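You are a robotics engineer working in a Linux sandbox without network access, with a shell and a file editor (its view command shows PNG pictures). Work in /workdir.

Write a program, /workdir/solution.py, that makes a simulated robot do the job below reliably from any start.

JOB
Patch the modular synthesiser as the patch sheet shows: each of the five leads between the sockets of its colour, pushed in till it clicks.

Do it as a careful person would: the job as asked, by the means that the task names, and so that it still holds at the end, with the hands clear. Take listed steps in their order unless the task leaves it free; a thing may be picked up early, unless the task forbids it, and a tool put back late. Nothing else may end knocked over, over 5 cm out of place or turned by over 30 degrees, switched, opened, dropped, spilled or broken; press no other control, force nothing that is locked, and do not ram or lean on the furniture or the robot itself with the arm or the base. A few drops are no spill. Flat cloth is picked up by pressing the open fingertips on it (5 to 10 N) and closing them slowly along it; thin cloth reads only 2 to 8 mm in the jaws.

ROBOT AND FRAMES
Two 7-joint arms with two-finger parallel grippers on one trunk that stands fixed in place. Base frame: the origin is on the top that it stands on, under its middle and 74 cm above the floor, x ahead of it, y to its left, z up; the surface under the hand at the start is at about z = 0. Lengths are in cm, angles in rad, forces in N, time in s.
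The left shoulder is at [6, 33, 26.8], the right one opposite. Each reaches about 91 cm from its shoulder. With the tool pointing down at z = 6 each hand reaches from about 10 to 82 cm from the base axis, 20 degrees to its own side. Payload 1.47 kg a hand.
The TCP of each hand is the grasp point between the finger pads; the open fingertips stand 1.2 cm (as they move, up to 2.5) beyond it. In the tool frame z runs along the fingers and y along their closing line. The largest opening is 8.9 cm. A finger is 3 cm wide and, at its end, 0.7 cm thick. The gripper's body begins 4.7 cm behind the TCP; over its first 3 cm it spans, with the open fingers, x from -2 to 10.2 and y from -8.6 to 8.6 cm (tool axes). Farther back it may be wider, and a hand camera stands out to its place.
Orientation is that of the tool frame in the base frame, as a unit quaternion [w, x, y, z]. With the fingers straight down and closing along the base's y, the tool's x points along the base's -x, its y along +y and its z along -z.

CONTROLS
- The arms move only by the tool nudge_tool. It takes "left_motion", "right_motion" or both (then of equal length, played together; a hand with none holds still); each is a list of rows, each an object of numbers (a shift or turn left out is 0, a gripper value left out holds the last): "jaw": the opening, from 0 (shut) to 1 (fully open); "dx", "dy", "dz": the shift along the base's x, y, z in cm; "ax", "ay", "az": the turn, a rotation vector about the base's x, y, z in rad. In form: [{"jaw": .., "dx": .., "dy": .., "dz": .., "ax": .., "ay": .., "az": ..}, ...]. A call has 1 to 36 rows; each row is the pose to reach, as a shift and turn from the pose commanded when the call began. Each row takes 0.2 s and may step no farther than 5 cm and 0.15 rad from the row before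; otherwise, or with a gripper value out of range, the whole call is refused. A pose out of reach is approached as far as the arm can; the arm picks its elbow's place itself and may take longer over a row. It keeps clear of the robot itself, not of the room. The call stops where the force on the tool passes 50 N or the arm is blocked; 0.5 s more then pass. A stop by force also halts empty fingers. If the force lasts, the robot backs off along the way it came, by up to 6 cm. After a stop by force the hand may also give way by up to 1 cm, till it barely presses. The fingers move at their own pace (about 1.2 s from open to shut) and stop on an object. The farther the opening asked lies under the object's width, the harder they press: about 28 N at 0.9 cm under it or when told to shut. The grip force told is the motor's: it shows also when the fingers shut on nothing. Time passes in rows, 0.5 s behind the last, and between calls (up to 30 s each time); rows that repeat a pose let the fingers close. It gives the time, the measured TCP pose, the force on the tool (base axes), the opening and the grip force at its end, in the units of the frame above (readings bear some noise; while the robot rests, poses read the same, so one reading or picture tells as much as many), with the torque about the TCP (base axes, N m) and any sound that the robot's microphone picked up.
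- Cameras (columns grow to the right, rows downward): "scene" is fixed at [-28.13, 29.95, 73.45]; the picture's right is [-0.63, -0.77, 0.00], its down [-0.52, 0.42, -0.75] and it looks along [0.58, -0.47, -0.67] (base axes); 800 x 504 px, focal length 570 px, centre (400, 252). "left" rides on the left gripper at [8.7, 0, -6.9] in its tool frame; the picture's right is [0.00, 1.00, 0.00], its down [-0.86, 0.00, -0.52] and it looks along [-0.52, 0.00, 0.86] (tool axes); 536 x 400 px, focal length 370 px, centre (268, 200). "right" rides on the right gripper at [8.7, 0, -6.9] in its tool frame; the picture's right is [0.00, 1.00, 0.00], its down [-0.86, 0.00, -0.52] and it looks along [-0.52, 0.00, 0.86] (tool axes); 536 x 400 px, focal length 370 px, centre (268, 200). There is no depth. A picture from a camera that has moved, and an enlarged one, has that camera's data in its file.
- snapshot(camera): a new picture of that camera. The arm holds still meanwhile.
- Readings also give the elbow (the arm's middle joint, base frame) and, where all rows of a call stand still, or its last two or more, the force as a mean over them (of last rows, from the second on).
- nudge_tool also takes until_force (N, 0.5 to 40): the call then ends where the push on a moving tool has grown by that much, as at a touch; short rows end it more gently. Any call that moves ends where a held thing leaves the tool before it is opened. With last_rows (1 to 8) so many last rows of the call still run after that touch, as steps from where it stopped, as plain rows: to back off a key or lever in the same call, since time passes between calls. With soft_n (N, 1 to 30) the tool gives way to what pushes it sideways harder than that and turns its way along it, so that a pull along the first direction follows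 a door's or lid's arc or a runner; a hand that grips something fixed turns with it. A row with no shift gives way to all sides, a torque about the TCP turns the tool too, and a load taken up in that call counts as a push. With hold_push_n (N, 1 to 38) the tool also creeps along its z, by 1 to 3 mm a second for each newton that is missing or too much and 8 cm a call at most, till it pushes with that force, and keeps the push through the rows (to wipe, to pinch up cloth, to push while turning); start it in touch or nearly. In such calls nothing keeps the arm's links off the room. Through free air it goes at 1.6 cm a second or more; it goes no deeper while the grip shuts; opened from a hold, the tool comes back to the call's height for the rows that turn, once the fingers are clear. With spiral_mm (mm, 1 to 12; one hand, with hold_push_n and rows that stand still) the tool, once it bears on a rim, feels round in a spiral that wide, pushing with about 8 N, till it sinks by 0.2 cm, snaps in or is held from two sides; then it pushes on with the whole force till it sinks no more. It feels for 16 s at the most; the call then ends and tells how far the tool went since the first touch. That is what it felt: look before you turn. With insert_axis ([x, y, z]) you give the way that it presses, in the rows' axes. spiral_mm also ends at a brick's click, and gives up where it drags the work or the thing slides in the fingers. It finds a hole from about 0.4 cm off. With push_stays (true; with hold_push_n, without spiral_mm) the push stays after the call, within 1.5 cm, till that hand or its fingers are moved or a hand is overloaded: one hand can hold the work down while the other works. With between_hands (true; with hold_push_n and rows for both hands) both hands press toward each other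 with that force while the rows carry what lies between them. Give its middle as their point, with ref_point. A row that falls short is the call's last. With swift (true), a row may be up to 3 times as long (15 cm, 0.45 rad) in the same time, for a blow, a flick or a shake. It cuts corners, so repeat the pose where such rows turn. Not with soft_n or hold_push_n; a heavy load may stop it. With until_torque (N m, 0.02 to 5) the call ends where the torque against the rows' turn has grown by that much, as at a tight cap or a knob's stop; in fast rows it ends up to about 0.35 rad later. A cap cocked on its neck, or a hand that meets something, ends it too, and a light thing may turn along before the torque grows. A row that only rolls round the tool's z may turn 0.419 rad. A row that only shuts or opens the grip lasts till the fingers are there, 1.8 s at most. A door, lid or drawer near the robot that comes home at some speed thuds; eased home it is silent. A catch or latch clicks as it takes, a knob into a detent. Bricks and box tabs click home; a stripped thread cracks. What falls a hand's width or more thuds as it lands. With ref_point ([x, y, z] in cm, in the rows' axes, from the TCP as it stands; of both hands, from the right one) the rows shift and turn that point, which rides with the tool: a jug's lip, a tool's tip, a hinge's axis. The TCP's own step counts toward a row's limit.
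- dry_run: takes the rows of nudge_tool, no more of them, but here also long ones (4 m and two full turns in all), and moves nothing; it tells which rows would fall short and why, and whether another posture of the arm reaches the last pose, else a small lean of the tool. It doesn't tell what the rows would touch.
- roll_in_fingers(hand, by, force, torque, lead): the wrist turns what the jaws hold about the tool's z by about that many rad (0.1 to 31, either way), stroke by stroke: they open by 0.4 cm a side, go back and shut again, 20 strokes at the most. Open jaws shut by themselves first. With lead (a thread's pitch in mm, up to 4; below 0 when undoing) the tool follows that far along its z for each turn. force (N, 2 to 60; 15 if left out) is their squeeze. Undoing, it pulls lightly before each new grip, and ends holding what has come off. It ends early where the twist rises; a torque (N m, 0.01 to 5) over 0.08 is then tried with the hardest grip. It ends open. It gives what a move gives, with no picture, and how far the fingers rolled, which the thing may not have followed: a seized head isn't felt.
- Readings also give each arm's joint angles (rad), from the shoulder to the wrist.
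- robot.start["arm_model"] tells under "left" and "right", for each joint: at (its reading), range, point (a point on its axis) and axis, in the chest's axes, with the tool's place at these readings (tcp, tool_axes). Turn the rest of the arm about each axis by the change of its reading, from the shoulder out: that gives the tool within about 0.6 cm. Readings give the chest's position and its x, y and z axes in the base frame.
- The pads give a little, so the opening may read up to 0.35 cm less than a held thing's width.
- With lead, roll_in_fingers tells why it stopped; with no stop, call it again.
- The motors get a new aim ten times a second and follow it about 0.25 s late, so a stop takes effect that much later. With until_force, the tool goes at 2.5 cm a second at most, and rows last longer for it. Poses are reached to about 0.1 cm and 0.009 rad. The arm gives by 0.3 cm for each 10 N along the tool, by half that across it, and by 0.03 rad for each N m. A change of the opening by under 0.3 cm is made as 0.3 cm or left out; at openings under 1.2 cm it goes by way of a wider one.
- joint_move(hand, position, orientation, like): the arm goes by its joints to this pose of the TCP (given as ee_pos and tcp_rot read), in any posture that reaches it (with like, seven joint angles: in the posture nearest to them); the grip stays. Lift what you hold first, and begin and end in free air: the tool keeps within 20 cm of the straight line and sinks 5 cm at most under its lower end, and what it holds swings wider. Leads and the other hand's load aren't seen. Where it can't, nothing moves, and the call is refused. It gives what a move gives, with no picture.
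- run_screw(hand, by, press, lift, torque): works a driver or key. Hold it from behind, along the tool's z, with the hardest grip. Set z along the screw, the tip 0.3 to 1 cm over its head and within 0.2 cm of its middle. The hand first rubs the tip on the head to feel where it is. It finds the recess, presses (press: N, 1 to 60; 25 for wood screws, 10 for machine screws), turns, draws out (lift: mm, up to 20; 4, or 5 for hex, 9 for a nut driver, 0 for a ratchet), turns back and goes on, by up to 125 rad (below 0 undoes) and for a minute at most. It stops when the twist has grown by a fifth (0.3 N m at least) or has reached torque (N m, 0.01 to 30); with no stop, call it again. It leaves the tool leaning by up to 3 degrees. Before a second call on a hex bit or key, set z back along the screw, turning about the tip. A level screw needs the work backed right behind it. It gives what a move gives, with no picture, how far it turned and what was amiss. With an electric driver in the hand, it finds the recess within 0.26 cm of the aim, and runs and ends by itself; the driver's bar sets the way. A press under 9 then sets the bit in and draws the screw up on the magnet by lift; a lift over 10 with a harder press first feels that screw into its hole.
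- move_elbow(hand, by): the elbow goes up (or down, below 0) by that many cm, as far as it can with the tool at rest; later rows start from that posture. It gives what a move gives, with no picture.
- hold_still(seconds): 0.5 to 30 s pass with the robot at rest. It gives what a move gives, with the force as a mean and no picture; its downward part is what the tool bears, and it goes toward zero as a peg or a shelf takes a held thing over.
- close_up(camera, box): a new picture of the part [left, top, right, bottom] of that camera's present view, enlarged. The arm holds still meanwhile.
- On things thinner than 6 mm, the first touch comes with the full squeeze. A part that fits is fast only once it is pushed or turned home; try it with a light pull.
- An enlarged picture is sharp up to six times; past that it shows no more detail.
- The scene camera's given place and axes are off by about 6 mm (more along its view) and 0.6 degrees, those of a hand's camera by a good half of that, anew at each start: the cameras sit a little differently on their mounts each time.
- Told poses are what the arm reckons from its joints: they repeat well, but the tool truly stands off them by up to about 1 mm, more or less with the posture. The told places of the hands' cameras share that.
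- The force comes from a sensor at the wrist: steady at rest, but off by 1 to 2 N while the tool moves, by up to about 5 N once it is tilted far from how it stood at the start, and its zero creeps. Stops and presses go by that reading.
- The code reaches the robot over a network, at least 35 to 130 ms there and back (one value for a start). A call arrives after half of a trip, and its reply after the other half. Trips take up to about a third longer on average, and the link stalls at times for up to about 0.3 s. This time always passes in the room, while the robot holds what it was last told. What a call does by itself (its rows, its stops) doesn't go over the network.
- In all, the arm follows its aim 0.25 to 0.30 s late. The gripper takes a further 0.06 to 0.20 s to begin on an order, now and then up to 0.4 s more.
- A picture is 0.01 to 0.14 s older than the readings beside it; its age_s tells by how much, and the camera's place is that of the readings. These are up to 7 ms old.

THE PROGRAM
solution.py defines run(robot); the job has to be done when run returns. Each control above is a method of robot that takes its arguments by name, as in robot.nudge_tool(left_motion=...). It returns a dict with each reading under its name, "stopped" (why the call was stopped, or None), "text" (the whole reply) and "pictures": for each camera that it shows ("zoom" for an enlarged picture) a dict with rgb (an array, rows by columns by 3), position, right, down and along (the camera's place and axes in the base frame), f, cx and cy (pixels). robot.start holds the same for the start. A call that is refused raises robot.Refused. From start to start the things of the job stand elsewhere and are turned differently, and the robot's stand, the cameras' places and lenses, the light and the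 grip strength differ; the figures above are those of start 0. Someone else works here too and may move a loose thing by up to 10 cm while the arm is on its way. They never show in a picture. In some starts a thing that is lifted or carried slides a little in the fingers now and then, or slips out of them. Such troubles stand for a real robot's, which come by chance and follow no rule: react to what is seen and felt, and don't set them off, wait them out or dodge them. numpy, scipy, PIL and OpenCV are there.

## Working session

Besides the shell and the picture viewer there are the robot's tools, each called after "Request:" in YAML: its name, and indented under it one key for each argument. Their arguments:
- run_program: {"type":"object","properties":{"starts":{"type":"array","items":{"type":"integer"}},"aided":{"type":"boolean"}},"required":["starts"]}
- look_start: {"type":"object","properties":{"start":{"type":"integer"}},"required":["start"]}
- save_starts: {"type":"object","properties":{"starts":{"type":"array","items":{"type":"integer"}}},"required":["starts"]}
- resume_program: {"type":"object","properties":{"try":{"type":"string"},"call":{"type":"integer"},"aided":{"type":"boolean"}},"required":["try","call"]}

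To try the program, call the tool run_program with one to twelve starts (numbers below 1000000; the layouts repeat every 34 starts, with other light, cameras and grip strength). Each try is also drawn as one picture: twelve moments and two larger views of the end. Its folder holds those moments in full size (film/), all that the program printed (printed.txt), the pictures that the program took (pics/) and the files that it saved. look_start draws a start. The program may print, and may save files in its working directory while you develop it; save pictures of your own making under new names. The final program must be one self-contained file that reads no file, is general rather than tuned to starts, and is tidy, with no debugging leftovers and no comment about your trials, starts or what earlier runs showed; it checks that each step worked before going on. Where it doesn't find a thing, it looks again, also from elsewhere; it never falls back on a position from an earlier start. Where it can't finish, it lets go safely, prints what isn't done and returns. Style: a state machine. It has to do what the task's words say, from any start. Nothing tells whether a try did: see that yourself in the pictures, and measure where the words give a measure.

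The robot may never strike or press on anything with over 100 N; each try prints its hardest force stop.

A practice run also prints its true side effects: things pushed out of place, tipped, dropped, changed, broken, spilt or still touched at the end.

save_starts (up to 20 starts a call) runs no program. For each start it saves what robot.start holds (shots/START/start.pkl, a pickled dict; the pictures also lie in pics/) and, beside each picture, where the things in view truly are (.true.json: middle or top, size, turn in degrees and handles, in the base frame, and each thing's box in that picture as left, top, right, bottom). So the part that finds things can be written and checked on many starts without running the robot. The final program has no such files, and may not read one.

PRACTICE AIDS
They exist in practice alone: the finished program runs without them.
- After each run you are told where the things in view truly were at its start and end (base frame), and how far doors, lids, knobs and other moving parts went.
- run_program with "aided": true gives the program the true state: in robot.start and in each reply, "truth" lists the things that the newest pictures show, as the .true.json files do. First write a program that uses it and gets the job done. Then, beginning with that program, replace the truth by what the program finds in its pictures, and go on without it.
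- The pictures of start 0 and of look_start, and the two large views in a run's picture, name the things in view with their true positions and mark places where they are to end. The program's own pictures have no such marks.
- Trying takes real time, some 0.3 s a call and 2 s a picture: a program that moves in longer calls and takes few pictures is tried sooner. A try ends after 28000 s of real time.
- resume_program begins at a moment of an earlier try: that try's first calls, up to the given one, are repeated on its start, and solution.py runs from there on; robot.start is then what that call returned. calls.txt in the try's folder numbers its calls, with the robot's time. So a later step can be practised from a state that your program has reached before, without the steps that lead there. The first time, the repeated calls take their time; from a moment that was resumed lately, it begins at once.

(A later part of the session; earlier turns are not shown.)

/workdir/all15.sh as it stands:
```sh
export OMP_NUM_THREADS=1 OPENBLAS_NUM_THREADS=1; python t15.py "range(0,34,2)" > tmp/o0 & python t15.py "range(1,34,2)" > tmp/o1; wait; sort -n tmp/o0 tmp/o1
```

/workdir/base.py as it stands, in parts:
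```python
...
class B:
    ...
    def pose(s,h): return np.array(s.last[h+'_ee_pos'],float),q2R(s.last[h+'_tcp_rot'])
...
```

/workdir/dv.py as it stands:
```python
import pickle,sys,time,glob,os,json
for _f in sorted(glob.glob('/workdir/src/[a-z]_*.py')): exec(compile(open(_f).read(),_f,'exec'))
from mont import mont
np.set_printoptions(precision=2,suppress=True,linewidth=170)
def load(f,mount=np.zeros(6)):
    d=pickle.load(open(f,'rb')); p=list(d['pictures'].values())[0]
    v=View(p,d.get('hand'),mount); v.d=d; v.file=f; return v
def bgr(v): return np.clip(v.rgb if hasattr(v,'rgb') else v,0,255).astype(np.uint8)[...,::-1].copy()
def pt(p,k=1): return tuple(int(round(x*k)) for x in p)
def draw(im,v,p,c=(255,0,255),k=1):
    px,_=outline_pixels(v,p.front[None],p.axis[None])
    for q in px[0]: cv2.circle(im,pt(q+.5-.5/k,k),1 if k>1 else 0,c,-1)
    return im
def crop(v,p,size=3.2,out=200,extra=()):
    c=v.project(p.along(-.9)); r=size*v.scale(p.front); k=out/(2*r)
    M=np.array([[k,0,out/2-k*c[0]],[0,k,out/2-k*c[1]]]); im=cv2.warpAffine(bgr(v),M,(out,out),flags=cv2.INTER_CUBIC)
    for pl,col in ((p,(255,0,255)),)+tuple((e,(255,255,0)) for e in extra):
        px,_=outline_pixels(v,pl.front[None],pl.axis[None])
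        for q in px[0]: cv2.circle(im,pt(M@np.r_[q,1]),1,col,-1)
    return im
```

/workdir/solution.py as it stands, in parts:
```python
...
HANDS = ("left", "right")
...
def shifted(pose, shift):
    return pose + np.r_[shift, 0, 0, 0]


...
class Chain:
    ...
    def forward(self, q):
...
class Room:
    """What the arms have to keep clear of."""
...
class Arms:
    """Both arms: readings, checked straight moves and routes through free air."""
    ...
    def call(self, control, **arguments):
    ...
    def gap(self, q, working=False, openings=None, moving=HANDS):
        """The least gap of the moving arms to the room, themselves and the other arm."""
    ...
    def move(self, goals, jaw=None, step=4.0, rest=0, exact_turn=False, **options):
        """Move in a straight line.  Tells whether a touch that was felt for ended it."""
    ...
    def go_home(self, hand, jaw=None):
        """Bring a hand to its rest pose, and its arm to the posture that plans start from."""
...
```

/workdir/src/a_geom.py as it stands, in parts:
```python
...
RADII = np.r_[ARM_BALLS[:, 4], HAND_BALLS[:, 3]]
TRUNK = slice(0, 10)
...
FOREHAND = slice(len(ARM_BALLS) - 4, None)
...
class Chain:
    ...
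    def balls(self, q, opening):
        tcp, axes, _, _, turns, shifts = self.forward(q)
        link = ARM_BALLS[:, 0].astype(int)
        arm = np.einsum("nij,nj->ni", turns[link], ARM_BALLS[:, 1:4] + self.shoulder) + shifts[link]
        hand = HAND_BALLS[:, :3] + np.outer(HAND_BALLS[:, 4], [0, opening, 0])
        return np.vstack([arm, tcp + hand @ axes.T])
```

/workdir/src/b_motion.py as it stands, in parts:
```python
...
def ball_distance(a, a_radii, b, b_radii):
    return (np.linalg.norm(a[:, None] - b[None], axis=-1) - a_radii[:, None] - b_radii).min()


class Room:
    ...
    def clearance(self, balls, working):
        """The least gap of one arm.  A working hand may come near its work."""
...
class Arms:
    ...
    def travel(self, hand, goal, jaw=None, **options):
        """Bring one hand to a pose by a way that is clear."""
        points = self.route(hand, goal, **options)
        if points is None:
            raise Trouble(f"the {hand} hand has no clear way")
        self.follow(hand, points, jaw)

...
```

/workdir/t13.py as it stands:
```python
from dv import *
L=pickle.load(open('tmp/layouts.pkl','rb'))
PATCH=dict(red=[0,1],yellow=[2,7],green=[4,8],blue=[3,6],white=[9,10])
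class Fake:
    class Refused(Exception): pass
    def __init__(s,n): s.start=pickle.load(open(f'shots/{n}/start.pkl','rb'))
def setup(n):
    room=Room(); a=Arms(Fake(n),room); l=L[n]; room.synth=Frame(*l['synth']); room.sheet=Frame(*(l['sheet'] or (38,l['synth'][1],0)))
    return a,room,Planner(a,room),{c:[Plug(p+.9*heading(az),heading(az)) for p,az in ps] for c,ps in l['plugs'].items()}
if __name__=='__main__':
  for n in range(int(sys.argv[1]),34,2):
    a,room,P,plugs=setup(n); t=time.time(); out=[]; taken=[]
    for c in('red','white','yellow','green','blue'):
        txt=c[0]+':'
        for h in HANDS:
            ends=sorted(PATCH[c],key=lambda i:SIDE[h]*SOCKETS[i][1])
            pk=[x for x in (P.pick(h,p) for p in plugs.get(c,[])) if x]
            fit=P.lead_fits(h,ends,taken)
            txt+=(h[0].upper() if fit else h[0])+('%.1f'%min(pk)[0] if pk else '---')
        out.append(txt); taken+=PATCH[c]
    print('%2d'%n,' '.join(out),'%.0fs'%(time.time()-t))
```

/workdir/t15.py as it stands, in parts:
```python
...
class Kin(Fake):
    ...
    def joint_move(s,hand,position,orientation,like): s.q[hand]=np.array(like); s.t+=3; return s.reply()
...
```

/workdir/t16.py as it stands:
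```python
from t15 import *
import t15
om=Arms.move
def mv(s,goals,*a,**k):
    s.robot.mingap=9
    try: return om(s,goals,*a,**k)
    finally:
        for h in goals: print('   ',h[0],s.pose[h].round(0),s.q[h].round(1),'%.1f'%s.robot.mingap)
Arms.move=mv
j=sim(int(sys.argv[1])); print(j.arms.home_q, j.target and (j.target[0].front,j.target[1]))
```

```bash
cd /workdir && cat > x2.py <<'EOF'

import pickle,time,traceback
np.set_printoptions(precision=2,suppress=True,linewidth=160)
def run(robot):
    log=open('log.txt','w')
    try: go(robot,lambda *a:print(*a,file=log,flush=True))
    except Exception: traceback.print_exc(file=log); print('EXC')
def go(robot,say):
    room=Room(); a=Arms(robot,room)
    a.move({h:shifted(a.pose[h],[-8*(a.pose[h][0]>25),0,7]) for h in HANDS})
    for h in HANDS: a.go_home(h)
    h='right'; t=a.call('hold_still',seconds=.5)['time']; H=a.home_q[h]
    for d in ([0,0,0,0,0,0,.3],[0,0,0,0,0,0,2.6],[0,0,0,0,0,0,-3.1],[0,0,0,0,0,0,0],[.5,-.1,0,.2,0,0,0],[1.2,-.1,0,.2,0,0,1],[0,0,0,0,0,0,0],[2,-.1,0,.2,0,0,-2],[2,0,.3,.2,.3,-.4,-2],[1.5,0,0,.3,0,.6,0],[.8,-.1,.5,.2,-.4,0,2],[.82,-.1,.5,.2,-.4,0,2],[0]*7):
        q=H+np.array(d)*[-1 if 0 else 1,1,1,1,1,1,1]; q0=a.q[h].copy()
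        p,R=a.chain[h].forward(q)[:2]; x,y,z,w=Rotation.from_matrix(R).as_quat(); t0=time.time()
        g=min(a.gap({**a.q,h:q0+(q-q0)*s},moving=[h]) for s in np.linspace(0,1,12))
        if g<0: say('skip',d,g); continue
        try: r=a.call('joint_move',hand=h,position=p.tolist(),orientation=[w,x,y,z],like=q.tolist())
        except Trouble as e: say(d,e); continue
        say('dq',q-q0,'err',a.q[h]-q,a.pose[h][:3]-p,'t %.1f real %.1f'%(r['time']-t,time.time()-t0),r['stopped'],p); t=r['time']
    say(r['text'][:300])
EOF
cat src/[a-z]_*.py x2.py > solution.py
```

```text
(no output)
```

Request:
run_program:
  starts: [0]

```text
start 0: the program ran to its end; ended at 50 s after 19 calls; force stops 0; side effects: none; picture: runs/015_start0/film.png
truly, at the start (base frame, cm): red mini lead middle [40.2, -46.9, 0.3]; red mini plug middle [31.2, -43.9, 0.6], turned -96.0 degrees; red mini plug middle [30.8, -48.1, 0.6], turned -96.0 degrees; yellow mini lead middle [24.3, 4.6, 0.6]; yellow mini plug middle [15.0, 3.6, 0.7], turned -68.0 degrees; yellow mini plug middle [16.2, -0.7, 0.6], turned -67.0 degrees; green mini lead middle [22.5, -45.3, 0.3]; blue mini lead middle [18.4, 6.8, 0.4]; blue mini plug middle [9.6, 9.8, 0.6], turned -99.0 degrees; blue mini plug middle [8.9, 5.7, 0.6], turned -99.0 degrees; white mini lead middle [27.2, 4.2, 0.3]; white mini plug middle [22.1, 12.1, 0.6], turned -129.0 degrees; white mini plug middle [18.2, 8.3, 0.6], turned -128.0 degrees; patch sheet middle [44.1, -20.0, 14.7], turned -89.0 degrees; clock knob middle [26.0, -7.4, 5.5], turned to 110.0 degrees (shut 0.0, open 300.0); sequencer knob middle [26.9, -12.4, 5.5], turned to 190.0 degrees (shut 0.0, open 300.0)
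truly, at the end (base frame, cm): red mini lead middle [40.2, -46.9, 0.3]; red mini plug middle [31.2, -43.9, 0.6], turned -96.0 degrees; red mini plug middle [30.8, -48.1, 0.6], turned -96.0 degrees; yellow mini lead middle [24.3, 4.6, 0.6]; yellow mini plug middle [15.0, 3.6, 0.7], turned -68.0 degrees; yellow mini plug middle [16.2, -0.7, 0.6], turned -67.0 degrees; green mini lead middle [22.5, -45.3, 0.3]; green mini plug middle [13.8, -41.5, 0.6], turned -101.0 degrees; green mini plug middle [13.0, -45.6, 0.6], turned -101.0 degrees; blue mini lead middle [18.4, 6.8, 0.4]; blue mini plug middle [9.6, 9.8, 0.6], turned -99.0 degrees; blue mini plug middle [8.9, 5.7, 0.6], turned -99.0 degrees; white mini lead middle [27.2, 4.2, 0.3]; white mini plug middle [22.1, 12.1, 0.6], turned -129.0 degrees; white mini plug middle [18.2, 8.3, 0.6], turned -128.0 degrees; noise knob middle [30.2, -32.1, 5.5], turned to 0.0 degrees (shut 0.0, open 300.0)
truly, parts that move: clock knob turns from 0 (shut) to 300 (open) degrees: 110 at the start, 110 to 110 on the way, 110 at the end; sequencer knob turns from 0 (shut) to 300 (open) degrees: 190 at the start, 190 to 190 on the way, 190 at the end; noise knob turns from 0 (shut) to 300 (open) degrees: 0 at the start, 0 to 0 on the way, 0 at the end; filter knob turns from 0 (shut) to 300 (open) degrees: 220 at the start, 220 to 220 on the way, 220 at the end; envelope knob turns from 0 (shut) to 300 (open) degrees: 70 at the start, 70 to 70 on the way, 70 at the end; oscillator knob turns from 0 (shut) to 300 (open) degrees: 150 at the start, 150 to 150 on the way, 150 at the end
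```

```bash
cd /workdir && cat runs/015*/log.txt | cut -c1-230
```

```text
dq [ 0.   0.   0.  -0.  -0.  -0.   0.3] err [-0.01  0.    0.01  0.    0.01 -0.   -0.01] [-0.02  0.03  0.01] t 1.2 real 0.8 None [ 25. -50.  40.]
dq [ 0.01 -0.   -0.01 -0.   -0.01  0.    2.31] err [-0.05  0.01  0.03  0.    0.02 -0.01 -0.03] [0.01 0.01 0.  ] t 3.4 real 2.7 None [ 24.99 -49.99  40.  ]
dq [ 0.05 -0.01 -0.03 -0.   -0.02  0.01 -5.67] err [ 0.07 -0.01 -0.04 -0.   -0.02  0.01  0.03] [-0.01  0.    0.01] t 7.2 real 5.2 None [ 25.   -49.99  40.  ]
dq [-0.07  0.01  0.04  0.    0.02 -0.01  3.07] err [-0.01  0.    0.    0.    0.   -0.   -0.01] [ 0.01 -0.04 -0.01] t 4.3 real 3.5 None [ 25. -50.  40.]
dq [ 0.51 -0.1  -0.    0.2  -0.    0.    0.01] err [-0.02  0.    0.02  0.    0.01 -0.   -0.01] [ 0.    0.07 -0.05] t 1.4 real 1.2 None [ 27.09 -37.77  34.35]
dq [ 0.72 -0.   -0.02 -0.   -0.01  0.    1.01] err [-0.05  0.01  0.03  0.    0.02 -0.01 -0.03] [-0.01  0.03 -0.03] t 1.9 real 2.4 None [ 25.2  -23.06  34.35]
dq [-1.15  0.09 -0.03 -0.2  -0.02  0.01 -0.97] err [-0.01 -0.    0.    0.    0.   -0.   -0.01] [-0.05 -0.08  0.  ] t 2.2 real 2.2 None [ 25. -50.  40.]
dq [ 2.01 -0.1  -0.    0.2  -0.    0.   -1.99] err [-0.03  0.01  0.02 -0.    0.01  0.   -0.02] [-0.01 -0.01  0.02] t 3.1 real 2.9 None [ 12.23 -12.3   34.35]
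skip [2, 0, 0.3, 0.2, 0.3, -0.4, -2] -0.7667608741589649
[1.5, 0, 0, 0.3, 0, 0.6, 0] joint_move was refused: it found no way there; nothing moved
dq [-1.17 -0.01  0.48  0.   -0.41 -0.    4.02] err [-0.03 -0.    0.01  0.    0.01 -0.01 -0.02] [-0.03  0.03 -0.01] t 5.4 real 5.1 None [ 29.09 -28.72  40.94]
dq [ 0.05  0.   -0.01 -0.   -0.01  0.01  0.02] err [-0.04 -0.01  0.02  0.    0.01 -0.01 -0.02] [-0.    0.02 -0.05] t 0.9 real 1.4 None [ 29.   -28.26  40.94]
dq [-0.78  0.11 -0.52 -0.2   0.39  0.01 -1.98] err [-0.01  0.01  0.   -0.    0.    0.   -0.  ] [-0.01  0.02  0.  ] t 3.1 real 3.2 None [ 25. -50.  40.]
time: 50.3
left_ee_pos: [25.02, 50.0, 40.0]
left_tcp_rot: [-0.001, 0.924, 0.382, -0.002]
left_wrist_force: [-0.1, -0.2, 0.1]
left_moment: [0.04, 0.0, -0.01]
left_grip_width: 8.89
left_grip_force: 0.0
left_joint angles: [-0.335, -0.733, -0.22, 2.14, -0.15, 1.724, 0.262]
left_elbow: [-9.29, 28.91, 52.
```

```bash
cd /workdir
python - <<'EOF'
from t13 import *
a,room,P,_=setup(0)
for h in HANDS: c=a.chain[h]; print(h,(c.points-c.shoulder).round(1).tolist(),c.joint_axes.round(1).tolist(),c.tcp-c.shoulder,c.axes.round(1).tolist())
H=a.home_q['right']; q=H+[1.5,0,0,.3,0,.6,0]; q0=H+[2,-.1,0,.2,0,0,-2]
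for qq in (q0,q,H+[1.2,-.1,0,.2,0,0,1]):
    b=a.chain['right'].balls(qq,8.9); print(a.chain['right'].forward(qq)[0],room.clearance(b,False),ball_distance(b[FOREHAND],RADII[FOREHAND],b[TRUNK],RADII[TRUNK]))
EOF
```

```text
left [[0.0, 0.0, 0.0], [-0.0, 0.0, 0.0], [-0.0, 0.0, 29.3], [5.2, 0.0, 29.3], [-2.5, 0.0, 63.6], [-2.5, 0.0, 63.6], [-10.1, 0.0, 73.3]] [[0.0, 0.0, -1.0], [0.0, 1.0, 0.0], [0.0, 0.0, -1.0], [0.0, 1.0, 0.0], [-0.0, 0.0, -1.0], [0.0, 1.0, 0.0], [-0.0, 0.0, -1.0]] [-10.11  -0.    88.23] [[-1.0, 0.0, 0.0], [-0.0, -1.0, -0.0], [0.0, -0.0, 1.0]]
right [[0.0, 0.0, 0.0], [0.0, 0.0, 0.0], [0.0, -0.0, 29.3], [5.3, -0.0, 29.3], [-2.5, 0.0, 63.5], [-2.5, 0.0, 63.5], [-10.1, 0.0, 73.2]] [[0.0, 0.0, 1.0], [0.0, 1.0, 0.0], [0.0, -0.0, 1.0], [0.0, 1.0, -0.0], [0.0, 0.0, 1.0], [0.0, 1.0, -0.0], [0.0, 0.0, 1.0]] [-10.1    0.    88.23] [[-1.0, -0.0, 0.0], [0.0, -1.0, 0.0], [0.0, 0.0, 1.0]]
[ 12.23 -12.3   34.35] 11.77342980675056 11.174305438706405
[ 12.52 -31.2   33.22] 22.29640363699615 0.6910248669837307
[ 25.2  -23.06  34.35] 14.27974235990224 11.332976106907129
```

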